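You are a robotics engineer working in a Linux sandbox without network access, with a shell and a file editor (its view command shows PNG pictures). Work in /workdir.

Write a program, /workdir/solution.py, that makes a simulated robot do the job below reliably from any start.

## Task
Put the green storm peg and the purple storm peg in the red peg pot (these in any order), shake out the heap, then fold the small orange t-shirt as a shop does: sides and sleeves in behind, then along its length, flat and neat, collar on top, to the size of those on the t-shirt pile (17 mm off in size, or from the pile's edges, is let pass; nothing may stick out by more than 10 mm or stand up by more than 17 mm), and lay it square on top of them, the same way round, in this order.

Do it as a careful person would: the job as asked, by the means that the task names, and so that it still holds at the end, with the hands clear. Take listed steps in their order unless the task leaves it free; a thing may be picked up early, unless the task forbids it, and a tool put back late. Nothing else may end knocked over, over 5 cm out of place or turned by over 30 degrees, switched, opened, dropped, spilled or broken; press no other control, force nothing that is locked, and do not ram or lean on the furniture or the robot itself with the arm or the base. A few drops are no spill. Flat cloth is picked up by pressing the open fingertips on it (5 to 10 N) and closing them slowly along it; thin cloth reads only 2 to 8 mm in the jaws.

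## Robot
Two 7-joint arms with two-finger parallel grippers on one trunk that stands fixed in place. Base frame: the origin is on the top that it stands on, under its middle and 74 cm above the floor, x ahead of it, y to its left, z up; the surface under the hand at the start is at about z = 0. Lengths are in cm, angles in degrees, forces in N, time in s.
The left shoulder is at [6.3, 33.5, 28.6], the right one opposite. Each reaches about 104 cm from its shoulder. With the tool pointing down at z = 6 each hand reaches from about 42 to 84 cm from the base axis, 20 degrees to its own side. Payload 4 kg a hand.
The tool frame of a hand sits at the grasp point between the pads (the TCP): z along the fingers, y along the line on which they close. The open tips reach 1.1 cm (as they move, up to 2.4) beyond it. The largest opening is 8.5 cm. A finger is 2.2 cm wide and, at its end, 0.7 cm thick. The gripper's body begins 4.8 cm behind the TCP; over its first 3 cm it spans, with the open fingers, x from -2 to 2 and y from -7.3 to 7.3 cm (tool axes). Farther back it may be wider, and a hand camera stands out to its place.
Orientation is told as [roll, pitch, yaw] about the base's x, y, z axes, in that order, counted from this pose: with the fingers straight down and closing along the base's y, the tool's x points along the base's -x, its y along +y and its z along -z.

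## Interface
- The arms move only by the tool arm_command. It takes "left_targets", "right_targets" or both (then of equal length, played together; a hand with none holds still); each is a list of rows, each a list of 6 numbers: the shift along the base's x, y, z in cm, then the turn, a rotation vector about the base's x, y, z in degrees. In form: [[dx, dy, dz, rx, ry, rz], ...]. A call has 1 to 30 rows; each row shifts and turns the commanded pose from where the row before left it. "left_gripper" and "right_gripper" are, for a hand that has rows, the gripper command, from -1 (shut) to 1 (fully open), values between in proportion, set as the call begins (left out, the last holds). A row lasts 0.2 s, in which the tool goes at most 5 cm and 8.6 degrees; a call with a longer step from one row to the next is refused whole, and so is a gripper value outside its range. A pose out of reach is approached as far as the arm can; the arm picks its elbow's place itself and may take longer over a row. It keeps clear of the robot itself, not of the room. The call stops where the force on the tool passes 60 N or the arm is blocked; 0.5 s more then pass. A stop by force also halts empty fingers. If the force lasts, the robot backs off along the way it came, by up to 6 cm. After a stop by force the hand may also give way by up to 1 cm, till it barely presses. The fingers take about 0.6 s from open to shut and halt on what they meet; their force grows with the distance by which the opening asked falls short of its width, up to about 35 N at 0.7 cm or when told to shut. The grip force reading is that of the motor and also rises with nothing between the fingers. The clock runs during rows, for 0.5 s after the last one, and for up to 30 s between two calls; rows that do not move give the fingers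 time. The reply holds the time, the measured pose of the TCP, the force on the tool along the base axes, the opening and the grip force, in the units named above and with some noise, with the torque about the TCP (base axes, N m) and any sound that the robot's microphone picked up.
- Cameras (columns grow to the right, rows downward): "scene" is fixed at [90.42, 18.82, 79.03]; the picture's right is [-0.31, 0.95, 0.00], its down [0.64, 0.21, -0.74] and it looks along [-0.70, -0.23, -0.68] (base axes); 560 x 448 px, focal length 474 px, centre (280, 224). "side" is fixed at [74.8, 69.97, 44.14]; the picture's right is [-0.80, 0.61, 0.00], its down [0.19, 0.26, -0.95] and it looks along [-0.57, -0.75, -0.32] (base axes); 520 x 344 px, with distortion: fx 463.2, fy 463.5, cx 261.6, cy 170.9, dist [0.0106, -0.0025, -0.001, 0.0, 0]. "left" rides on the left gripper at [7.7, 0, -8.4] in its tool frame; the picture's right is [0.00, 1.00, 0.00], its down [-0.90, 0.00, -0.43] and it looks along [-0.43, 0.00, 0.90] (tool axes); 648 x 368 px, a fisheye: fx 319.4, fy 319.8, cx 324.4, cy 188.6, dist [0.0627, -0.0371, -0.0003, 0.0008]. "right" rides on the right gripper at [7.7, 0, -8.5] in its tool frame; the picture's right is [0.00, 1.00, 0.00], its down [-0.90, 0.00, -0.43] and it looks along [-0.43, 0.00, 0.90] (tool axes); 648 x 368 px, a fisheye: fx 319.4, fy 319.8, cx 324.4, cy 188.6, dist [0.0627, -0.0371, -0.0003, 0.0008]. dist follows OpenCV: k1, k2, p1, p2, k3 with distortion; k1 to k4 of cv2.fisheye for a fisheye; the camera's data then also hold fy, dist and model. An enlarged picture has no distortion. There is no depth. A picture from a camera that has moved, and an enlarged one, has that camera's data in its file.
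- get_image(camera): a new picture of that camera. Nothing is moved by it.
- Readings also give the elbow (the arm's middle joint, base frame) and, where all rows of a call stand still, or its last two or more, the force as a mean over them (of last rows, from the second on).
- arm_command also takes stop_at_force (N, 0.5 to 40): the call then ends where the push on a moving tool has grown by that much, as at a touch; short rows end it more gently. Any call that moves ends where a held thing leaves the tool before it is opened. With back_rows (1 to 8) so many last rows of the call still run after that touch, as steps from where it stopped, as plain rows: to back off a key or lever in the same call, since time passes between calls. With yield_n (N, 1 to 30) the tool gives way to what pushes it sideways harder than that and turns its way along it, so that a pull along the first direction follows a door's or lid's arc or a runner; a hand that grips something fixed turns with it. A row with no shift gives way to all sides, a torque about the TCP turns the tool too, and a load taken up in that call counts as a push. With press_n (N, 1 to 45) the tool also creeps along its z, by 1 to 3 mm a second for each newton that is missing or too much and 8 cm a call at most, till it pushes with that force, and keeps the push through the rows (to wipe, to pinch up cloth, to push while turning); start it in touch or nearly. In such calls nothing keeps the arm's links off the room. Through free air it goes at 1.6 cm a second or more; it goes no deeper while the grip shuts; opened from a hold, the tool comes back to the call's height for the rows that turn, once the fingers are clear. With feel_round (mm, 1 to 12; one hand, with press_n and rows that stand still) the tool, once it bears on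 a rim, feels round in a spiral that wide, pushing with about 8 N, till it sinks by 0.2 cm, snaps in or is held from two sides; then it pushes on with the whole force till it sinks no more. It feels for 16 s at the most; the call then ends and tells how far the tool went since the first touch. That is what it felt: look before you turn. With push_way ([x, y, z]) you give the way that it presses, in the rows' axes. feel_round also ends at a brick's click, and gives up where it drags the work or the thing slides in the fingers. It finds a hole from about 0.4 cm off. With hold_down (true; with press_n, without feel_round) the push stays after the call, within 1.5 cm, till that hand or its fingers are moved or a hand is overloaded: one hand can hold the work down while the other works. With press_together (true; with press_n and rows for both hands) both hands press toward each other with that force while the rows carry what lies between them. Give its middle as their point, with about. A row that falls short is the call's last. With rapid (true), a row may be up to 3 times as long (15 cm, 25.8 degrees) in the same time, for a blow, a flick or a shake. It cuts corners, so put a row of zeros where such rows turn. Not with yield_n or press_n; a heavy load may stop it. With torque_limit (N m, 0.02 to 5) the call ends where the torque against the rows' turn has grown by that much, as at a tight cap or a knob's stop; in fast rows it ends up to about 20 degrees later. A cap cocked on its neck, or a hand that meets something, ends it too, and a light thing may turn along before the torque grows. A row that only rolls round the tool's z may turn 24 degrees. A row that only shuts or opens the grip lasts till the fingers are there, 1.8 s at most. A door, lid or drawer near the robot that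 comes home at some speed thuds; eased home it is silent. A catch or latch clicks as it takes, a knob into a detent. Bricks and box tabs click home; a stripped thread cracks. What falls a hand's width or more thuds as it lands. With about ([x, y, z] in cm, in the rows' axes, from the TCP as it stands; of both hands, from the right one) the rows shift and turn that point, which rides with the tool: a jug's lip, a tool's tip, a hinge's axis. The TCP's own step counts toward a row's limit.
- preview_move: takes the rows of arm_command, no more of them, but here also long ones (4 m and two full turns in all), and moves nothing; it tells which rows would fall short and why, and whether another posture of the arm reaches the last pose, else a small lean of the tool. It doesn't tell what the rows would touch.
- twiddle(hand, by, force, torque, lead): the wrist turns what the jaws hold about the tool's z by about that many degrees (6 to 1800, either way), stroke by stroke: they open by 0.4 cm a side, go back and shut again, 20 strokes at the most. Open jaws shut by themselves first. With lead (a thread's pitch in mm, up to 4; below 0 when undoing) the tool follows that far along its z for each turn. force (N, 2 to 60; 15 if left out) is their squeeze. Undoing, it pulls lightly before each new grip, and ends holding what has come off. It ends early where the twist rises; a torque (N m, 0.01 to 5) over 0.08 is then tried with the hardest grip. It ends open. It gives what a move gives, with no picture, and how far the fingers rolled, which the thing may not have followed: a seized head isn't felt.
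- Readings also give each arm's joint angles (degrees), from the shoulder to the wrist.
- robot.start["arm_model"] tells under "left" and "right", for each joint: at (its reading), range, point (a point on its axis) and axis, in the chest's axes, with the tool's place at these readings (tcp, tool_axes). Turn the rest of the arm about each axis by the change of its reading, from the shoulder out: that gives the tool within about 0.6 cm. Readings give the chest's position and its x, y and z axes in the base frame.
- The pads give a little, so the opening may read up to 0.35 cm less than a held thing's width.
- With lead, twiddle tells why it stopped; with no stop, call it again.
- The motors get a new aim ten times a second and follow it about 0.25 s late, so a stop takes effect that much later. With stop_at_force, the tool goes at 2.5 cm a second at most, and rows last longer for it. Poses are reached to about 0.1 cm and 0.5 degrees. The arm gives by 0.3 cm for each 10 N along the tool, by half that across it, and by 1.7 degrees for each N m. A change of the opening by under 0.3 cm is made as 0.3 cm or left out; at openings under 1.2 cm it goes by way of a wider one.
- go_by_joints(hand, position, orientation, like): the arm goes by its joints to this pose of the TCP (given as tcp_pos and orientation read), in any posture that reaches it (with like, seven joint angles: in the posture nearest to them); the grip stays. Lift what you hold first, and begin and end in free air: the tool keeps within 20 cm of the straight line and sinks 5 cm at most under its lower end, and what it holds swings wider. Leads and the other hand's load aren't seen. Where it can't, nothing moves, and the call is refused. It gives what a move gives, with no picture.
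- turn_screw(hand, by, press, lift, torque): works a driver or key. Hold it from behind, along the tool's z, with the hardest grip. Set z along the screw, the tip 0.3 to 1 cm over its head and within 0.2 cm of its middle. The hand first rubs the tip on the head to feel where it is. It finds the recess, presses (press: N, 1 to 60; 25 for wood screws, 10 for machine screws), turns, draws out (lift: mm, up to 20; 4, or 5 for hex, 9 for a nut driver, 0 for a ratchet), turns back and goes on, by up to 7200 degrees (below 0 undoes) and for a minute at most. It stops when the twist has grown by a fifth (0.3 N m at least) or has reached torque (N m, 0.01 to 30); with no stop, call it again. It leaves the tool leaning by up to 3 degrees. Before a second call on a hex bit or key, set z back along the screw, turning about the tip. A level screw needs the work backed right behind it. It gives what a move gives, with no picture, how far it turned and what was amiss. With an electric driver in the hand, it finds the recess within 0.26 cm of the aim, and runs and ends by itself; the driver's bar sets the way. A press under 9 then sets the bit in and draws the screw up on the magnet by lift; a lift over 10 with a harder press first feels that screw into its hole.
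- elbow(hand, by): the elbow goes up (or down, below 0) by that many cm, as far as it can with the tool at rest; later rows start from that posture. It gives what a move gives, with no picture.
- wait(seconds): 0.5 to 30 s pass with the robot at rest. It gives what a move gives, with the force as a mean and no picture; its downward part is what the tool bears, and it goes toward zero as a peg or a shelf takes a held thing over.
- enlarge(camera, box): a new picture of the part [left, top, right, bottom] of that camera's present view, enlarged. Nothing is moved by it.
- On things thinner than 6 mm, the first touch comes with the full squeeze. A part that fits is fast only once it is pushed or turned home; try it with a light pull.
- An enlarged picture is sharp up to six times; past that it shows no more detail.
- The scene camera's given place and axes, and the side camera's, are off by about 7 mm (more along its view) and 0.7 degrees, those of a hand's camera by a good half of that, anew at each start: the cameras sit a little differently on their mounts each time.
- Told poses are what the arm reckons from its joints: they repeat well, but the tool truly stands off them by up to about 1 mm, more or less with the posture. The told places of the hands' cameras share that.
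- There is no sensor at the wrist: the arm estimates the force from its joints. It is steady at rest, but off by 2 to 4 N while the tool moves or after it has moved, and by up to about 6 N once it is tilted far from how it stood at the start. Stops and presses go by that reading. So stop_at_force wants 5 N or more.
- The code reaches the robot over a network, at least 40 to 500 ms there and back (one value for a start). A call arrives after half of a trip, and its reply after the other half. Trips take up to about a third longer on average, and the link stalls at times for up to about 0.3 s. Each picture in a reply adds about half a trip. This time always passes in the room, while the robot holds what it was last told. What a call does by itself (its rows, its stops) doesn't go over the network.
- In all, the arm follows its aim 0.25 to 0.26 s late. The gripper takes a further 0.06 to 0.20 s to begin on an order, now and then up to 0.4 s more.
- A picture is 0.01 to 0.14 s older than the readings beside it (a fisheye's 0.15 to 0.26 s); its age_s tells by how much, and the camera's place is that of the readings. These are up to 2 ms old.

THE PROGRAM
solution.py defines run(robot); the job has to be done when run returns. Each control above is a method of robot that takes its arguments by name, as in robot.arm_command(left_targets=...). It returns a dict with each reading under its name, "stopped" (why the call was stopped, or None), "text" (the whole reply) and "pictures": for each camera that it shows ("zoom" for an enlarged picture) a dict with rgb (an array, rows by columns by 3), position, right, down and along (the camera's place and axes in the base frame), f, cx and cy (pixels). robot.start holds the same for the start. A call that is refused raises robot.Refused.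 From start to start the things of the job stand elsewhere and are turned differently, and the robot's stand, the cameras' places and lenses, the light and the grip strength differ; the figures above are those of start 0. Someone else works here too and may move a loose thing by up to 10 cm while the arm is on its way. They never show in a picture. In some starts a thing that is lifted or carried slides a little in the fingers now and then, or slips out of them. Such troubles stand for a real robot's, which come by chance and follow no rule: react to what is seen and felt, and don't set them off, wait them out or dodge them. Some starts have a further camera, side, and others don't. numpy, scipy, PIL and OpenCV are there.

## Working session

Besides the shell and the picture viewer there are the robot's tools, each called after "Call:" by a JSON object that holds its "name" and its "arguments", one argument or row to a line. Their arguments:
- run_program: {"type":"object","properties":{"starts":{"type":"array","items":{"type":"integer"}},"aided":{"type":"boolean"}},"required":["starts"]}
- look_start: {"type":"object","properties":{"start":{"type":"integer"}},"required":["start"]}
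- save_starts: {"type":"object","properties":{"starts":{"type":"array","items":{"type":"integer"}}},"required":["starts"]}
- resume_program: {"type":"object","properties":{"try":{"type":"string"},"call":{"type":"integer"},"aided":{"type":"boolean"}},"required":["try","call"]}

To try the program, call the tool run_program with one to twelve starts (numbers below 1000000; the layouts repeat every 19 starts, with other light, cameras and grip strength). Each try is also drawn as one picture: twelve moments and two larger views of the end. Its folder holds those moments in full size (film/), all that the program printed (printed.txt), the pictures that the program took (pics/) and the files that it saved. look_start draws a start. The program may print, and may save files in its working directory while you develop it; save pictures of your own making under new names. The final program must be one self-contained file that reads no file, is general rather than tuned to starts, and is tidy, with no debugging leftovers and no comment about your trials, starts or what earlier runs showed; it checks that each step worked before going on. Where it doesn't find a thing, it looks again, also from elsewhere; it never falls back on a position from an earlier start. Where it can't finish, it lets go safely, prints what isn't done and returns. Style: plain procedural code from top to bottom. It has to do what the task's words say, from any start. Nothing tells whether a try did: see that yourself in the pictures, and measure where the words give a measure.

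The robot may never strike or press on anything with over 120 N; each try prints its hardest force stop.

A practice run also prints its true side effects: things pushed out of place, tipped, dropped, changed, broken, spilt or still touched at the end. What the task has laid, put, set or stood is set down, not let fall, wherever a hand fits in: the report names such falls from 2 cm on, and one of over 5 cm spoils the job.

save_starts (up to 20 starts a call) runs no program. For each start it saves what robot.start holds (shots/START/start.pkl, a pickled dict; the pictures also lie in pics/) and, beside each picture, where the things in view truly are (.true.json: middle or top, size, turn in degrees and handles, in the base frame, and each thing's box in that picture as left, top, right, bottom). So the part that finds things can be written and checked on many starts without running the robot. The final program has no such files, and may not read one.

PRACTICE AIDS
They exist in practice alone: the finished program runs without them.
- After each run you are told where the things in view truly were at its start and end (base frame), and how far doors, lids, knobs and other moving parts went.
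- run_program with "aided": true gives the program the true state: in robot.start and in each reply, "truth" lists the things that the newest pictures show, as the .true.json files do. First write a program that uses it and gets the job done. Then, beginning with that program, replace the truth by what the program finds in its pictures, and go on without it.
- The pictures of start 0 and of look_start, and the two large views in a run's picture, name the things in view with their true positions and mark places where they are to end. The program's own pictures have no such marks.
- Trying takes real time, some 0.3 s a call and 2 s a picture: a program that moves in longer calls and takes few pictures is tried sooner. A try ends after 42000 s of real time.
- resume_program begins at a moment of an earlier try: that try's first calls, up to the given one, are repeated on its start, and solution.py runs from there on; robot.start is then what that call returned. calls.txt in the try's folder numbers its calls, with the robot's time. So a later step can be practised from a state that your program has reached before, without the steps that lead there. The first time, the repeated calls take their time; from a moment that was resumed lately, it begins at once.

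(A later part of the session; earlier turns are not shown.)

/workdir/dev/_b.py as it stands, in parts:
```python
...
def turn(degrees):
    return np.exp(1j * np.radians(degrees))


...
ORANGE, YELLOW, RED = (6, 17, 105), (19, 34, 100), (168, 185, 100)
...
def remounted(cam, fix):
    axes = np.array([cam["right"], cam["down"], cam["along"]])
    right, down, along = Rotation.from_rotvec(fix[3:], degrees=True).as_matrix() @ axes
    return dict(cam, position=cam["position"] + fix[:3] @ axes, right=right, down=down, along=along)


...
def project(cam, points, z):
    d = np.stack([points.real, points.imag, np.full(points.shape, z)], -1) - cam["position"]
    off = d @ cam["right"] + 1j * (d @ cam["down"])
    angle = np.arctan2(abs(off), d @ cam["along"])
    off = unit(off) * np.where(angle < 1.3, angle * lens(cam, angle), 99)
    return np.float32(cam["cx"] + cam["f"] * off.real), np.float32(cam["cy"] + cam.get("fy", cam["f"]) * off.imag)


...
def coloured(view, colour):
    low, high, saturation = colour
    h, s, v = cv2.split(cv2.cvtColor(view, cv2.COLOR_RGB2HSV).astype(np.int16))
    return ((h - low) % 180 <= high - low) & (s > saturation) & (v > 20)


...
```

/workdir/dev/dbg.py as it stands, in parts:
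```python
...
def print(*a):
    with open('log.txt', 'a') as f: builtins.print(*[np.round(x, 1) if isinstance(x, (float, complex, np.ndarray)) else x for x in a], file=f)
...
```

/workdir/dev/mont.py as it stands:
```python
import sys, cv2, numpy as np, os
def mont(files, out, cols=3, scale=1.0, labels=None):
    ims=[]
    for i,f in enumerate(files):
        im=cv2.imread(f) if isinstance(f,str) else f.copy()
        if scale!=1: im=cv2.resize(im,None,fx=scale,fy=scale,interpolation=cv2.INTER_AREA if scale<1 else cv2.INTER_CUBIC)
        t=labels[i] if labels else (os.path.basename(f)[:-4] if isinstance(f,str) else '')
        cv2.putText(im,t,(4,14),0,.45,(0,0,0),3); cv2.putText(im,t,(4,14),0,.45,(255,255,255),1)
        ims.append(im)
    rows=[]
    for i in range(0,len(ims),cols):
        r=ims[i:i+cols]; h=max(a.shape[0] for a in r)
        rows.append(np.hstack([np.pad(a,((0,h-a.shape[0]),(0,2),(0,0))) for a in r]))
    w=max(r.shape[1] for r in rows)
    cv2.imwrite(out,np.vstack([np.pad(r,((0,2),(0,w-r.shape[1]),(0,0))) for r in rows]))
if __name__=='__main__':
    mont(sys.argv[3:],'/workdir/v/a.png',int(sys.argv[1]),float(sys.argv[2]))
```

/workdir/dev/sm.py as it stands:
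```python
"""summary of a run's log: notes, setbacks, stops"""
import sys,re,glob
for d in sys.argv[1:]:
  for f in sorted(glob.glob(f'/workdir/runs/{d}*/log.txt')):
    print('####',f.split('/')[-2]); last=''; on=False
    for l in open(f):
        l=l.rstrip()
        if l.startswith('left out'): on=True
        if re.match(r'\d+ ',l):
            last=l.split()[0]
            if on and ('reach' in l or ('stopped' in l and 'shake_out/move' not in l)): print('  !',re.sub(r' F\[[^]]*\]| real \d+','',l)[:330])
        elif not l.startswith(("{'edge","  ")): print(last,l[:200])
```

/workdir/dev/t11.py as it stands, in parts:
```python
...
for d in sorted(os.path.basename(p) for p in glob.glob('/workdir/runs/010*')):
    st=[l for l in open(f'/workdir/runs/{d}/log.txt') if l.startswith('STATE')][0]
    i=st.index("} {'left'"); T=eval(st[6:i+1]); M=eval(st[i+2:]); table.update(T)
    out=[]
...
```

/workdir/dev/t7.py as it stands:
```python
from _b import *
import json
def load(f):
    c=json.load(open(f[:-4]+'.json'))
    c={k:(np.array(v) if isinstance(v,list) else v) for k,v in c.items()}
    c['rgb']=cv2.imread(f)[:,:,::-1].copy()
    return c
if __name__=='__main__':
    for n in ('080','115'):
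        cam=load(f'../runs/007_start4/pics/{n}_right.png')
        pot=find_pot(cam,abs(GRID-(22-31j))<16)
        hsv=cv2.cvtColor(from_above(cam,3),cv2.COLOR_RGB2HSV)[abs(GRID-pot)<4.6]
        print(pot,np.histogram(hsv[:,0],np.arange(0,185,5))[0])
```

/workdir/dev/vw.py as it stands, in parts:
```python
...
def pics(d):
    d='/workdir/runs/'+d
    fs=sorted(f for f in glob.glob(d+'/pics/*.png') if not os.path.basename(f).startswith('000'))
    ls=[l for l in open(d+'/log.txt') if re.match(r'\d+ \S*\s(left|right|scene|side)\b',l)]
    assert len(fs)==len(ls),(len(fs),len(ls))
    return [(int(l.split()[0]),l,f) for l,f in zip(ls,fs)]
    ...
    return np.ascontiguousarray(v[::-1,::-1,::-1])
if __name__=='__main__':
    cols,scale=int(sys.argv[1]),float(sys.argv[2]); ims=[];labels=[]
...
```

Call:
{"name": "run_program", "arguments": {
  "starts": [133,153,174,195,216,237,260,280,303],
  "aided": true
}}

```text
start 133: the program ran to its end; ended at 517 s after 257 calls; force stops 0; side effects: none; picture: runs/011_start133/film.png
truly, at the start (base frame, cm): green storm peg middle [48.3, -31.7, 1.2], turned -92.0 degrees; red peg pot middle [32.2, -29.4, 3.4], turned 172.0 degrees; purple storm peg middle [42.4, -30.9, 1.2], turned -106.0 degrees; small orange t-shirt middle [36.8, -3.6, 3.0], its own corners (two of the hem, then the upper outer ends) [[36.0, 3.5, 0.2], [36.6, -2.0, 0.1], [26.6, -7.2, 0.1], [44.3, 2.4, 0.1]], the middle of its top edge [34.1, -12.2, 0.4], 20% lying open; peg tray middle [38.9, -30.4, 0.6], turned 82.0 degrees
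truly, at the end (base frame, cm): green storm peg middle [32.7, -29.3, 1.6], turned -173.0 degrees; red peg pot middle [32.1, -29.4, 3.4], turned 172.0 degrees; purple storm peg middle [32.4, -29.3, 3.2], turned -175.0 degrees; small orange t-shirt middle [32.4, 48.0, 7.5], its own corners (two of the hem, then the upper outer ends) [[29.0, 36.8, 1.3], [27.7, 48.7, 4.7], [34.3, 44.5, 6.9], [31.9, 49.1, 7.7]], the middle of its top edge [25.0, 49.4, 1.5], 22% lying open; folded yellow t-shirt middle [39.6, 46.7, 5.2], turned 86.0 degrees; folded green t-shirt middle [38.4, 46.8, 3.1], turned 87.0 degrees; folded blue t-shirt middle [37.1, 48.0, 1.0], turned 84.0 degrees

start 153: the program ran to its end; ended at 432 s after 199 calls; force stops 0; side effects: none; picture: runs/011_start153/film.png
truly, at the start (base frame, cm): green storm peg middle [43.6, -23.9, 1.2], turned -79.0 degrees; red peg pot middle [27.4, -25.3, 3.4], turned -175.0 degrees; purple storm peg middle [37.6, -24.4, 1.2], turned -93.0 degrees; small orange t-shirt middle [36.8, -3.6, 3.0], its own corners (two of the hem, then the upper outer ends) [[36.0, 3.5, 0.2], [36.6, -2.0, 0.1], [26.6, -7.2, 0.1], [44.3, 2.4, 0.1]], the middle of its top edge [34.1, -12.2, 0.4], 20% lying open; peg tray middle [34.2, -24.7, 0.6], turned 95.0 degrees
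truly, at the end (base frame, cm): green storm peg middle [27.4, -25.1, 1.6], turned -162.0 degrees; red peg pot middle [27.2, -25.3, 3.4], turned -175.0 degrees; purple storm peg middle [27.2, -25.2, 3.2], turned -161.0 degrees; small orange t-shirt middle [37.9, 51.3, 7.3], its own corners (two of the hem, then the upper outer ends) [[31.2, 32.7, 2.8], [23.9, 47.9, 8.4], [38.8, 47.9, 7.3], [39.4, 52.0, 7.4]], the middle of its top edge [31.6, 50.6, 6.9], 33% lying open; folded yellow t-shirt middle [33.9, 49.0, 5.2], turned 119.0 degrees; folded green t-shirt middle [34.5, 49.2, 3.1], turned 120.0 degrees; folded blue t-shirt middle [33.2, 49.7, 1.0], turned 118.0 degrees; peg tray middle [34.2, -24.7, 0.6], turned 95.0 degrees

start 174: the program ran to its end; ended at 416 s after 204 calls; force stops 0; side effects: none; picture: runs/011_start174/film.png
truly, at the start (base frame, cm): green storm peg middle [41.9, -29.6, 1.2], turned -98.0 degrees; red peg pot middle [26.1, -25.6, 3.4], turned 166.0 degrees; purple storm peg middle [36.1, -28.1, 1.2], turned -112.0 degrees; small orange t-shirt middle [29.2, 3.1, 3.0], its own corners (two of the hem, then the upper outer ends) [[30.0, -3.9, 0.2], [29.4, 1.6, 0.1], [39.4, 6.8, 0.1], [21.7, -2.8, 0.1]], the middle of its top edge [31.9, 11.8, 0.4], 20% lying open; peg tray middle [32.7, -27.3, 0.6], turned 76.0 degrees
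truly, at the end (base frame, cm): green storm peg middle [26.6, -25.5, 1.6], turned -161.0 degrees; red peg pot middle [26.9, -25.3, 3.4], turned 166.0 degrees; purple storm peg middle [27.0, -25.2, 3.2], turned -157.0 degrees; small orange t-shirt middle [30.3, 48.1, 7.7], its own corners (two of the hem, then the upper outer ends) [[20.2, 41.2, 7.1], [20.2, 53.4, 7.0], [31.0, 43.1, 7.2], [30.8, 49.2, 7.2]], the middle of its top edge [20.0, 47.8, 6.7], 27% lying open; folded yellow t-shirt middle [28.3, 48.7, 5.2], turned 92.0 degrees; folded green t-shirt middle [28.8, 48.3, 3.1], turned 94.0 degrees; folded blue t-shirt middle [27.2, 48.5, 1.0], turned 92.0 degrees

start 195: the program ran to its end; ended at 460 s after 197 calls; force stops 0; side effects: none; picture: runs/011_start195/film.png
truly, at the start (base frame, cm): green storm peg middle [44.0, -26.4, 1.2], turned -91.0 degrees; red peg pot middle [27.8, -24.3, 3.4], turned 173.0 degrees; purple storm peg middle [38.0, -25.6, 1.2], turned -105.0 degrees; small orange t-shirt middle [34.2, -1.9, 3.0], its own corners (two of the hem, then the upper outer ends) [[35.0, -8.9, 0.2], [34.4, -3.4, 0.1], [44.4, 1.8, 0.1], [26.7, -7.8, 0.1]], the middle of its top edge [36.9, 6.8, 0.4], 20% lying open; peg tray middle [34.5, -25.2, 0.6], turned 83.0 degrees; folded yellow t-shirt middle [39.8, 42.4, 5.2], turned 94.0 degrees
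truly, at the end (base frame, cm): green storm peg middle [28.0, -24.3, 1.6], turned -160.0 degrees; red peg pot middle [27.8, -24.3, 3.4], turned 173.0 degrees; purple storm peg middle [27.8, -24.3, 3.2], turned -156.0 degrees; small orange t-shirt middle [34.8, 41.6, 7.6], its own corners (two of the hem, then the upper outer ends) [[28.2, 30.4, 2.8], [28.1, 48.3, 1.9], [37.4, 37.6, 6.7], [36.1, 39.6, 8.3]], the middle of its top edge [28.8, 41.6, 5.8], 23% lying open; folded yellow t-shirt middle [40.3, 42.5, 5.2], turned 94.0 degrees; folded green t-shirt middle [40.8, 42.4, 3.1], turned 95.0 degrees; folded blue t-shirt middle [39.4, 42.8, 1.0], turned 93.0 degrees; peg tray middle [34.5, -25.2, 0.6], turned 83.0 degrees

start 216: the program ran to its end; ended at 414 s after 195 calls; force stops 0; side effects: none; picture: runs/011_start216/film.png
truly, at the start (base frame, cm): green storm peg middle [41.1, -23.4, 1.2], turned -64.0 degrees; red peg pot middle [25.7, -28.9, 3.4], turned -160.0 degrees; purple storm peg middle [35.4, -25.4, 1.2], turned -78.0 degrees; small orange t-shirt middle [29.2, 3.1, 3.0], its own corners (two of the hem, then the upper outer ends) [[30.0, -3.9, 0.2], [29.4, 1.6, 0.1], [39.4, 6.8, 0.1], [21.7, -2.8, 0.1]], the middle of its top edge [31.9, 11.8, 0.4], 20% lying open; peg tray middle [32.1, -26.6, 0.6], turned 110.0 degrees
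truly, at the end (base frame, cm): green storm peg middle [25.8, -28.8, 1.6], turned 12.0 degrees; red peg pot middle [25.7, -28.9, 3.4], turned -160.0 degrees; purple storm peg middle [25.8, -28.7, 3.2], turned -165.0 degrees; small orange t-shirt middle [28.3, 51.6, 8.2], its own corners (two of the hem, then the upper outer ends) [[18.4, 44.8, 4.7], [22.4, 58.7, 6.3], [22.2, 52.1, 6.3], [23.2, 54.9, 7.5]], the middle of its top edge [19.2, 50.7, 5.8], 24% lying open; folded green t-shirt middle [31.5, 49.5, 3.1], turned 87.0 degrees; folded yellow t-shirt middle [31.4, 50.4, 5.2], turned 83.0 degrees; folded blue t-shirt middle [30.3, 50.6, 1.0], turned 85.0 degrees

start 237: the program ran to its end; ended at 368 s after 202 calls; force stops 0; side effects: none; picture: runs/011_start237/film.png
truly, at the start (base frame, cm): green storm peg middle [41.4, -28.4, 1.2], turned -91.0 degrees; red peg pot middle [25.2, -26.3, 3.4], turned 173.0 degrees; purple storm peg middle [35.4, -27.6, 1.2], turned -105.0 degrees; small orange t-shirt middle [29.2, 3.1, 3.0], its own corners (two of the hem, then the upper outer ends) [[30.0, -3.9, 0.2], [29.4, 1.6, 0.1], [39.4, 6.8, 0.1], [21.7, -2.8, 0.1]], the middle of its top edge [31.9, 11.8, 0.4], 20% lying open; peg tray middle [31.9, -27.2, 0.6], turned 83.0 degrees
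truly, at the end (base frame, cm): green storm peg middle [25.2, -26.7, 1.6], turned -162.0 degrees; red peg pot middle [25.3, -26.6, 3.4], turned 172.0 degrees; purple storm peg middle [25.5, -26.7, 3.2], turned -160.0 degrees; small orange t-shirt middle [32.1, 51.7, 7.8], its own corners (two of the hem, then the upper outer ends) [[27.1, 39.6, 5.6], [17.4, 55.4, 3.6], [34.0, 49.0, 7.6], [32.8, 49.1, 9.0]], the middle of its top edge [25.5, 46.5, 6.5], 30% lying open; folded yellow t-shirt middle [33.0, 51.5, 5.2], turned 120.0 degrees; folded green t-shirt middle [33.5, 51.7, 3.1], turned 121.0 degrees; folded blue t-shirt middle [31.9, 52.0, 1.0], turned 118.0 degrees

start 260: the program ran to its end; ended at 485 s after 218 calls; force stops 0; side effects: none; picture: runs/011_start260/film.png
truly, at the start (base frame, cm): green storm peg middle [39.4, -27.9, 1.2], turned -99.0 degrees; red peg pot middle [23.6, -23.6, 3.4], turned 165.0 degrees; purple storm peg middle [33.6, -26.3, 1.2], turned -113.0 degrees; small orange t-shirt middle [31.8, 1.4, 3.0], its own corners (two of the hem, then the upper outer ends) [[31.0, 8.5, 0.2], [31.6, 3.0, 0.1], [21.6, -2.2, 0.1], [39.3, 7.4, 0.1]], the middle of its top edge [29.1, -7.2, 0.4], 20% lying open; peg tray middle [30.2, -25.4, 0.6], turned 75.0 degrees
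truly, at the end (base frame, cm): green storm peg middle [23.5, -23.4, 1.6], turned -150.0 degrees; red peg pot middle [23.6, -23.5, 3.4], turned 165.0 degrees; purple storm peg middle [23.7, -23.4, 3.2], turned -149.0 degrees; small orange t-shirt middle [22.5, 51.7, 7.6], its own corners (two of the hem, then the upper outer ends) [[17.5, 44.5, 0.2], [20.2, 56.4, 6.3], [24.3, 46.3, 6.8], [22.6, 52.2, 7.5]], the middle of its top edge [17.4, 54.2, 2.1], 21% lying open; folded yellow t-shirt middle [28.6, 50.4, 5.2], turned 71.0 degrees; folded green t-shirt middle [29.1, 50.1, 3.1], turned 72.0 degrees; folded blue t-shirt middle [28.4, 51.0, 1.0], turned 69.0 degrees

start 280: the program ran to its end; ended at 377 s after 190 calls; force stops 0; side effects: none; picture: runs/011_start280/film.png
truly, at the start (base frame, cm): green storm peg middle [42.5, -38.6, 1.2], turned -100.0 degrees; red peg pot middle [26.8, -34.0, 3.4], turned 164.0 degrees; purple storm peg middle [36.7, -36.9, 1.2], turned -114.0 degrees; small orange t-shirt middle [29.2, -6.8, 3.0], its own corners (two of the hem, then the upper outer ends) [[30.0, -13.9, 0.2], [29.4, -8.4, 0.1], [39.4, -3.2, 0.1], [21.7, -12.8, 0.1]], the middle of its top edge [31.9, 1.8, 0.4], 20% lying open; peg tray middle [33.4, -35.9, 0.6], turned 74.0 degrees
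truly, at the end (base frame, cm): green storm peg middle [27.4, -34.2, 1.6], turned -1.0 degrees; red peg pot middle [26.8, -34.0, 3.4], turned 164.0 degrees; purple storm peg middle [27.1, -34.2, 3.2], turned 176.0 degrees; small orange t-shirt middle [34.2, 41.7, 7.7], its own corners (two of the hem, then the upper outer ends) [[19.0, 36.5, 6.9], [22.8, 47.6, 8.0], [29.9, 39.5, 6.9], [35.0, 43.3, 7.1]], the middle of its top edge [25.7, 45.5, 8.5], 28% lying open; folded yellow t-shirt middle [31.6, 41.7, 5.2], turned 79.0 degrees; folded green t-shirt middle [32.2, 41.5, 3.1], turned 80.0 degrees; folded blue t-shirt middle [31.0, 43.0, 1.0], turned 78.0 degrees

start 303: the program ran to its end; ended at 379 s after 199 calls; force stops 0; side effects: none; picture: runs/011_start303/film.png
truly, at the start (base frame, cm): green storm peg middle [44.8, -28.3, 1.2], turned -65.0 degrees; red peg pot middle [29.4, -33.6, 3.4], turned -161.0 degrees; purple storm peg middle [39.1, -30.3, 1.2], turned -79.0 degrees; small orange t-shirt middle [34.2, -6.8, 3.0], its own corners (two of the hem, then the upper outer ends) [[35.0, -13.9, 0.2], [34.4, -8.4, 0.1], [44.4, -3.2, 0.1], [26.7, -12.8, 0.1]], the middle of its top edge [36.9, 1.8, 0.4], 20% lying open; peg tray middle [35.8, -31.4, 0.6], turned 109.0 degrees
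truly, at the end (base frame, cm): green storm peg middle [29.3, -33.5, 1.6], turned -2.0 degrees; red peg pot middle [29.4, -33.6, 3.4], turned -161.0 degrees; purple storm peg middle [29.7, -33.5, 3.2], turned -3.0 degrees; small orange t-shirt middle [42.2, 37.3, 7.7], its own corners (two of the hem, then the upper outer ends) [[32.0, 30.6, 6.9], [31.9, 38.1, 6.8], [43.6, 37.0, 7.1], [41.0, 41.7, 7.7]], the middle of its top edge [31.7, 35.5, 7.8], 25% lying open; folded yellow t-shirt middle [41.3, 37.5, 5.2], turned 99.0 degrees; folded green t-shirt middle [41.8, 37.4, 3.1], turned 100.0 degrees; folded blue t-shirt middle [40.3, 37.3, 1.0], turned 97.0 degrees; peg tray middle [35.8, -31.4, 0.6], turned 109.0 degrees
```

```bash
cd /workdir/dev; python3 sm.py 011 | grep -v -E "STATE|attempts|bites|side |left out \[\]" | cut -c1-170
```

```text
#### 011_start133
94 span 49.7 38.6
101 neck (17.1+7.1j) 178.8 10.3
101 SETBACK the shirt's neck does not show
137 span 53.6 39.7
144 neck (41.8-6.6j) -33.7 5.6
144 left tip 61 dev 46.5 k 32 (46.5+7.6j) 172.1 [ 82.1 115. ]
144 right tip 50 dev 48.0 k 32 (30.3-16.1j) 116.9 [206.9 245. ]
164 fit (57.4+1.5j) -1.5 area 1380.4 miss [0.4 1.2 3.6 4.4]
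164 neck (56.1+0.1j) -1.9 6.4
164 left tip 50 dev 49.3 k 44 (51.1+20.4j) -150.2 [119.8 115. ]
164 right tip 45 dev 82.4 k 30 (52.9-13.6j) 152.0 [242. 245.]
184 fit (57.8+2j) -0.9 area 1454.8 miss [0.4 0.8 1.2 2.9]
194 fit (57.7+1.7j) -0.6 miss [0.1 0.2 0.3 0.4]
204 strip [ 9.1 10.1] [9.2 9.3] top -0.5 (-42.7+7.5j) (-42.6-6.7j)
217 folded (46.2+1.4j) -0.6 21.7 20.1 pile (37.3+46.8j) 176.6 22.4 18.6
#### 011_start153
74 missed left
98 span 51.8 38.3
105 neck (47.3-1.9j) -40.5 5.0
105 left tip 57 dev 8.5 k 44 (54.7+17.5j) 176.3 [ 86.3 115. ]
105 right tip 58 dev 12.7 k 44 (29.8-13.2j) 116.0 [206. 245.]
125 fit (57.8+8.5j) 1.1 area 1459.4 miss [0.3 0.6 0.9 1.4]
140 fit (57.4-0.1j) 0.9 miss [0.1 0.2 0.5 0.6]
150 strip [ 9.7 10.8] [8.6 8. ] top -0.3 (-42.8+8.2j) (-42.2-5.4j)
163 folded (46.3+0.2j) 0.0 21.6 19.4 pile (33.9+48.8j) -149.4 22.4 18.6
#### 011_start174
94 span 52.4 40.8
101 neck (37.1-1.3j) -36.4 6.6
101 left tip 58 dev 12.4 k 44 (43.7+18.5j) 174.1 [ 84.1 115. ]
101 right tip 52 dev 48.8 k 30 (26.3-10.3j) 117.5 [207.5 245. ]
121 fit (54.9+5.2j) -0.4 area 1443.1 miss [0.4 0.7 1.2 2. ]
136 fit (54.6-0.3j) 0.1 miss [0.2 0.4 0.6 0.7]
146 strip [ 9.  10.7] [9.2 7.9] top -0.4 (-43+8.1j) (-42.4-5.3j)
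160 folded (42.7-0.6j) -0.4 21.4 20.1 pile (28.6+48.5j) -177.1 22.5 18.6
#### 011_start195
94 span 52.2 38.9
101 neck (48-3.8j) -41.9 5.6
101 left tip 57 dev 9.0 k 32 (54.9+9.5j) 166.9 [ 76.9 115. ]
101 right tip 59 dev 14.4 k 32 (35.7-12.2j) 117.4 [207.4 245. ]
121 fit (57.8+6.1j) -0.1 area 1416.0 miss [0.4 0.8 1.3 3.3]
136 fit (57.7+0j) 0.4 miss [0.3 0.5 1.  1.1]
146 strip [ 9.3 11.2] [9.6 8.7] top -0.3 (-43.1+8.6j) (-42.2-6.1j)
159 folded (46.1+0.6j) -0.0 21.7 21.8 pile (40+42.4j) -175.4 22.5 18.9
#### 011_start216
94 span 53.8 41.1
101 neck (36.8+0.7j) -38.1 6.7
101 left tip 58 dev 15.2 k 44 (44.5+20j) 178.6 [ 88.6 115. ]
101 right tip 50 dev 48.0 k 30 (25.9-8.3j) 114.8 [204.8 245. ]
121 fit (54.8+8.6j) -0.0 area 1443.8 miss [0.4 0.7 1.3 1.6]
136 fit (54.5-0.2j) 0.4 miss [0.2 0.3 0.5 0.6]
146 strip [ 9.6 10.1] [8.9 8.4] top -0.6 (-43.2+7.5j) (-42.5-5.8j)
160 folded (41.9+0.1j) 0.9 21.1 20.5 pile (31.4+50.6j) 174.8 22.5 18.6
#### 011_start237
94 span 51.4 39.6
101 neck (35.5-1.3j) -42.2 8.2
101 left tip 57 dev 16.3 k 44 (44.1+17.7j) 168.5 [ 78.5 115. ]
101 right tip 48 dev 84.0 k 30 (23.5-8.5j) 104.3 [194.3 245. ]
121 fit (54.9+3.6j) -0.4 area 1455.9 miss [0.6 0.9 1.3 3.8]
136 fit (54.7+0j) 0.8 miss [0.1 0.2 0.4 0.5]
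146 strip [8.1 9.8] [10.7  9. ] top -0.3 (-43+7.2j) (-42.5-6.4j)
160 folded (42.8-2.1j) -0.5 21.8 20.0 pile (32.4+51.1j) -148.6 22.6 18.7
  ! 188 finish/move t 349.4 stopped in row 4 (left hand): the held thing left the tool; the commanded pose is now the measured one  L[42.2,51.2,11.7,211.5,0,-0.2] w5.05 q
  ! 192 finish/move t 355.6 stopped in row 4 (left hand): the held thing left the tool; the commanded pose is now the measured one  L[37.1,59.7,12.8,211,0.1,-0.1] w5.05 q
#### 011_start260
94 span 53.1 41.1
101 neck (37.5-0.6j) -39.4 4.2
101 left tip 58 dev 9.4 k 32 (44.3+12.7j) 165.3 [ 75.3 115. ]
101 right tip 50 dev 46.6 k 32 (25.6-9.7j) 110.8 [200.8 245. ]
121 fit (54.9+6.6j) -1.7 area 1412.6 miss [0.6 1.  2.8 3.5]
121 neck (53.5+5j) -2.9 5.8
121 left tip 56 dev 17.6 k 44 (48.9+25.4j) -153.5 [116.5 115. ]
121 right tip 46 dev 77.9 k 30 (49.8-8.5j) 151.4 [241.4 245. ]
141 fit (55+6.8j) -1.5 area 1472.2 miss [0.4 0.9 1.1 1.4]
156 fit (54.9-0.1j) 0.2 miss [0.2 0.3 0.5 0.6]
166 strip [ 9.9 11.4] [8.9 8.5] top -0.7 (-43.2+8.8j) (-42.8-5.9j)
181 folded (42.3-0.1j) 0.1 21.5 20.4 pile (28.8+50.2j) 161.6 22.6 18.7
#### 011_start280
94 span 53.1 38.7
101 neck (38.9-8j) -34.8 9.1
101 left tip 57 dev 18.1 k 44 (45.6+11.9j) 173.8 [ 83.8 115. ]
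101 right tip 57 dev 15.1 k 44 (22.4-21.1j) 115.9 [205.9 245. ]
121 fit (55.1-0.5j) -0.1 area 1467.9 miss [0.3 0.7 1.2 1.4]
131 fit (54.9-0.7j) 0.7 miss [0.1 0.2 0.3 0.4]
141 strip [ 9.9 10.2] [8.4 8.9] top -0.7 (-43.3+7.6j) (-42.5-6.3j)
154 folded (42.6-0.5j) -0.3 21.5 19.6 pile (31.6+41.7j) 170.4 22.7 18.8
#### 011_start303
94 span 49.0 37.7
101 neck (47.4-6.5j) -39.1 5.7
101 left tip 58 dev 17.4 k 44 (53.3+13j) -177.3 [ 92.7 115. ]
101 right tip 58 dev 7.6 k 44 (29.4-17j) 103.8 [193.8 245. ]
121 fit (57.5+2.7j) -0.6 area 1468.8 miss [0.3 0.6 1.1 1.7]
131 fit (57.2+2.3j) -0.9 miss [0.1 0.2 0.2 0.3]
141 strip [10.2  9.2] [9.  9.5] top -0.3 (-42.8+6.6j) (-42.7-6.9j)
154 folded (45.8+2.5j) 2.0 22.0 20.4 pile (40.6+37.1j) -171.3 22.0 18.9
```

```bash
cd /workdir/dev; python3 - <<'E'
from vw import *
ims=[];lab=[]
for d in sorted(os.path.basename(p) for p in glob.glob('/workdir/runs/011*')):
    P=[(n,l,f) for n,l,f in pics(d) if 'close_ups' in l]
    for n,l,f in (P[0],P[4],P[6]):
        ims.append(cv2.imread(f)); lab.append(f'{d[9:]}:{n} '+' '.join(re.findall(r'top [\d.]+',l)))
print(ims[0].shape, open(f[:-4]+'.json').read())
mont(ims,'/workdir/v/a.png',6,0.5,lab)
E
```

```text
(648, 648, 3) {"position": [33.77, 35.06, 53.11], "right": [0.9395, 0.3426, 0.0015], "down": [0.3354, -0.9207, 0.1993], "along": [0.0697, -0.1868, -0.9799], "f": 493.4, "cx": 324.7, "cy": 459.9, "age_s": 0.198}
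```

View /workdir/v/a.png

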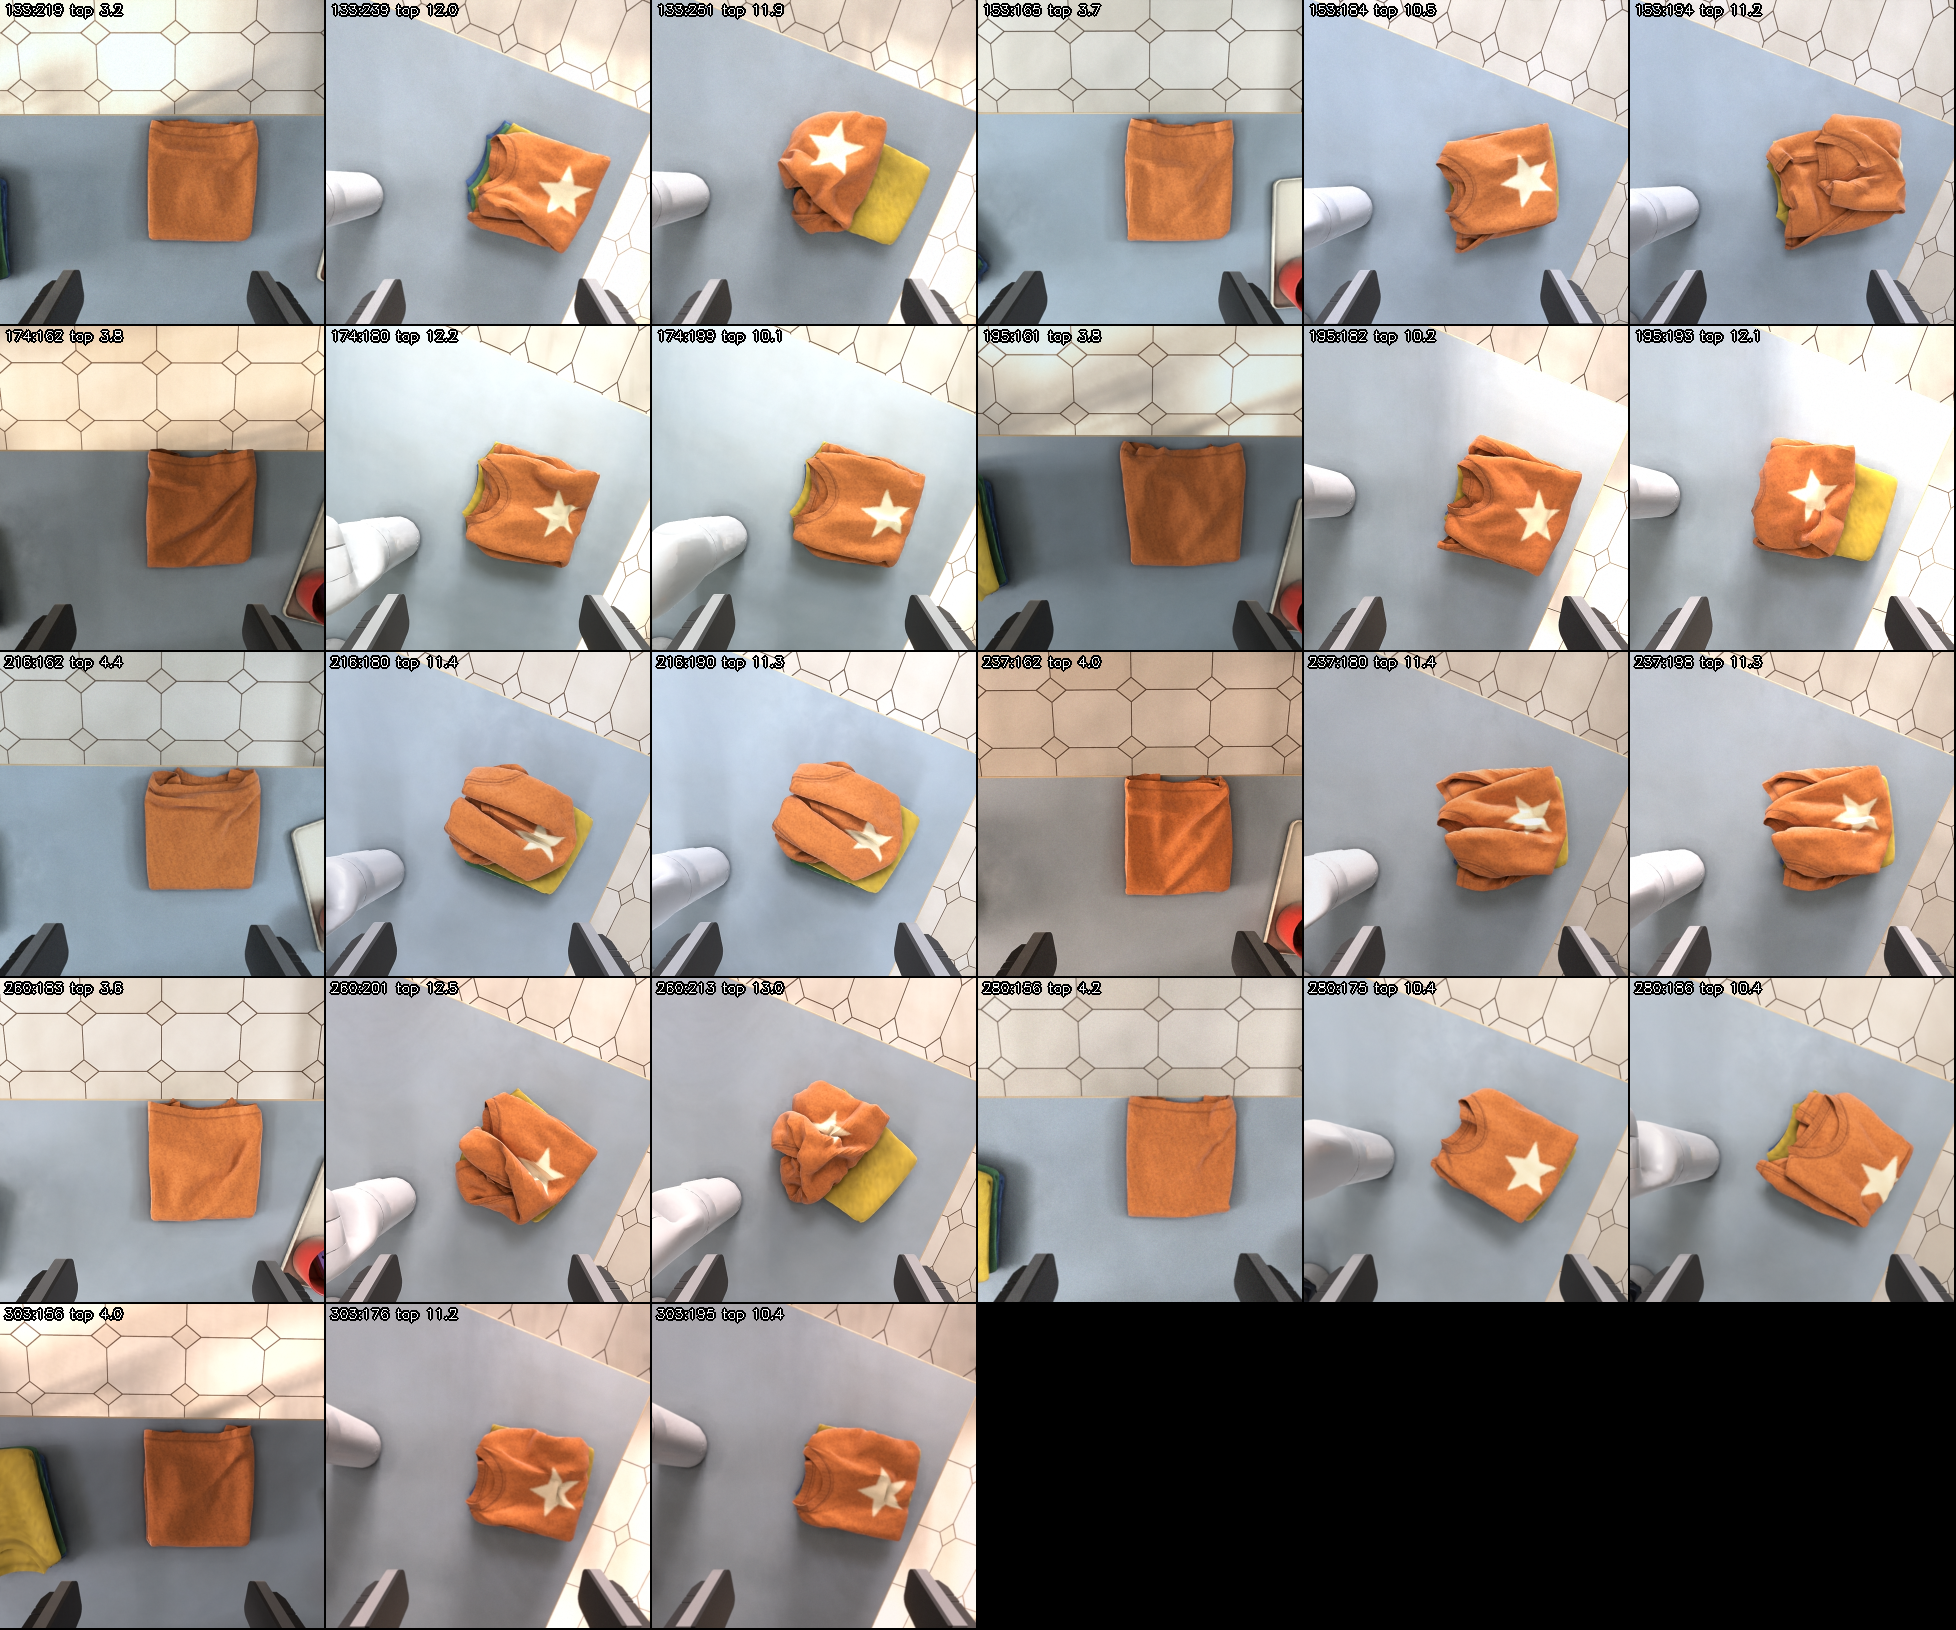

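```bash
cd /workdir/dev; cat > rel.py <<'E'
from vw import *
def state(d):
    st=[l for l in open(f'/workdir/runs/{d}/log.txt') if l.startswith('STATE')][0]
    i=st.index("} {'left'"); return eval(st[6:i+1]),{h:np.array(m) for h,m in eval(st[i+2:]).items()}
FINE=10
PATCH=(np.arange(-170,170)[:,None]+1j*np.arange(-150,150))/FINE
def relief(cams,middle,heading,base):
    """The height of what lies round a place, as the level at which two pictures agree best."""
    points=middle+heading*PATCH
    grains=[]
    for cam in cams:
        grey=np.log(cam["rgb"].astype(np.float32).sum(-1)+20)
        scale=cam["f"]/(cam["position"][2]-base)
        grain=cv2.GaussianBlur(grey,(0,0),0.06*scale)-cv2.GaussianBlur(grey,(0,0),0.3*scale)
        grains.append(grain/np.sqrt(cv2.GaussianBlur(grain**2,(0,0),0.4*scale)+1e-6))
    levels=base+np.arange(-0.5,7.5,0.1)
    fits=[]
    for z in levels:
        a,b=[cv2.remap(g,*project(cam,points,z),cv2.INTER_LINEAR) for g,cam in zip(grains,cams)]
        fits.append(cv2.GaussianBlur(a*b,(0,0),0.5*FINE))
    fits=ndimage.gaussian_filter1d(np.array(fits),1,axis=0)
    return levels[fits.argmax(0)],fits.max(0)
def show(cams,middle,heading,base,colour=ORANGE):
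    z,q=relief(cams,middle,heading,base)
    P=middle+heading*PATCH
    m=np.logical_and(*[ndimage.binary_fill_holes(coloured(cv2.remap(c['rgb'],*project(c,P,base+1.8),cv2.INTER_LINEAR),colour)) for c in cams])
    core=ndimage.binary_erosion(m,iterations=6)&(q>0.3)
    zz=cv2.medianBlur(np.float32(z),5)-base
    v=np.mean([cv2.remap(c['rgb'],*project(c,P,base+1.8),cv2.INTER_LINEAR) for c in cams[:1]],0).astype(np.uint8)[...,::-1]
    h=cv2.applyColorMap(np.uint8(np.clip(zz/5,0,1)*255),cv2.COLORMAP_TURBO); h[~m]=60; h[m&(q<=0.3)]=0
    own=PATCH[m]
    return np.ascontiguousarray(v[::-1,::-1]),np.ascontiguousarray(h[::-1,::-1]),np.percentile(zz[core],[10,50,90,99.5]),np.median(q[m]),(own.real.min(),own.real.max(),own.imag.min(),own.imag.max())
if __name__=='__main__':
    ims=[];lab=[]
    for d in ('011_start133','011_start280','011_start303','011_start174'):
        T,M=state(d); txt=open(f'/workdir/runs/{d}/log.txt').read()
        b,bh,p,ph=re.search(r'folded \((\S+)\) (\S+) .*pile \((\S+)\) (\S+)',txt).groups()
        P=[(n,l,remounted(load(f),M[l.split()[2]])) for n,l,f in pics(d) if 'close_ups' in l]
        for k,(mid,head,base,col) in zip((0,2,4,6),((b,bh,0,ORANGE),(p,ph,4.2,YELLOW),(p,ph,6.3,ORANGE),(p,ph,6.3,ORANGE))):
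            v,h,pc,q,ext=show([P[k][2],P[k+1][2]],complex(mid),turn(float(head)),base,col)
            print(d,P[k][0],re.findall(r'top [\d.]+',P[k][1]),pc.round(1),round(q,2),ext)
            ims+=[v,h]; lab+=[f'{d[9:]}:{P[k][0]}','']
    mont(ims,'/workdir/v/a.png',8,0.75,lab)
E
cat p1_arms.py p2_see.py p3_pegs.py > _b.py; time python3 rel.py
```

```text
011_start133 219 ['top 3.2'] [1.  2.2 2.7 7.2] 0.55 (np.float64(-10.8), np.float64(10.8), np.float64(-9.9), np.float64(9.8))
011_start133 224 ['top 3.2'] [1.1 1.4 1.9 2.4] 0.48 (np.float64(-10.5), np.float64(10.8), np.float64(-9.0), np.float64(8.700000000000001))
011_start133 239 ['top 12.0'] [2.6 3.4 4.5 5.5] 0.56 (np.float64(-12.5), np.float64(8.6), np.float64(-9.700000000000001), np.float64(10.5))
011_start133 251 ['top 11.9'] [2.  3.7 4.9 6.3] 0.49 (np.float64(-3.0), np.float64(13.0), np.float64(-11.600000000000001), np.float64(11.4))
011_start280 156 ['top 4.2'] [1.4 2.2 3.  7.2] 0.5 (np.float64(-10.8), np.float64(10.5), np.float64(-9.700000000000001), np.float64(9.600000000000001))
011_start280 160 ['top 4.2'] [1.3 1.7 2.2 2.4] 0.69 (np.float64(-10.700000000000001), np.float64(10.9), np.float64(-9.0), np.float64(8.9))
011_start280 175 ['top 10.4'] [2.9 3.6 4.1 4.5] 0.53 (np.float64(-10.4), np.float64(12.0), np.float64(-9.1), np.float64(9.0))
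011_start280 186 ['top 10.4'] [2.2 3.2 3.8 4.1] 0.64 (np.float64(-12.3), np.float64(10.9), np.float64(-10.700000000000001), np.float64(9.5))
011_start303 156 ['top 4.0'] [1.2 2.3 3.4 6.2] 0.68 (np.float64(-11.100000000000001), np.float64(10.700000000000001), np.float64(-10.0), np.float64(10.100000000000001))
011_start303 161 ['top 4.0'] [1.3 1.9 2.4 6.3] 0.62 (np.float64(-10.600000000000001), np.float64(10.600000000000001), np.float64(-9.0), np.float64(8.9))
011_start303 176 ['top 11.2'] [2.4 3.2 4.2 4.6] 0.63 (np.float64(-10.700000000000001), np.float64(10.3), np.float64(-9.1), np.float64(9.1))
011_start303 195 ['top 10.4'] [2.2 2.8 3.5 3.9] 0.67 (np.float64(-10.9), np.float64(10.3), np.float64(-9.1), np.float64(9.1))
011_start174 162 ['top 3.8'] [1.6 2.5 3.2 4.6] 0.62 (np.float64(-10.700000000000001), np.float64(15.0), np.float64(-9.9), np.float64(9.8))
011_start174 166 ['top 3.8'] [0.9 1.3 1.8 2.2] 0.66 (np.float64(-10.200000000000001), np.float64(11.0), np.float64(-9.0), np.float64(8.6))
011_start174 180 ['top 12.2'] [2.1 2.8 3.6 5.7] 0.61 (np.float64(-10.5), np.float64(10.4), np.float64(-9.200000000000001), np.float64(10.600000000000001))
011_start174 199 ['top 10.1'] [2.  2.7 3.3 3.6] 0.63 (np.float64(-10.8), np.float64(10.4), np.float64(-9.3), np.float64(10.600000000000001))
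real	0m12.897s
user	0m12.897s
sys	0m1.165s
```

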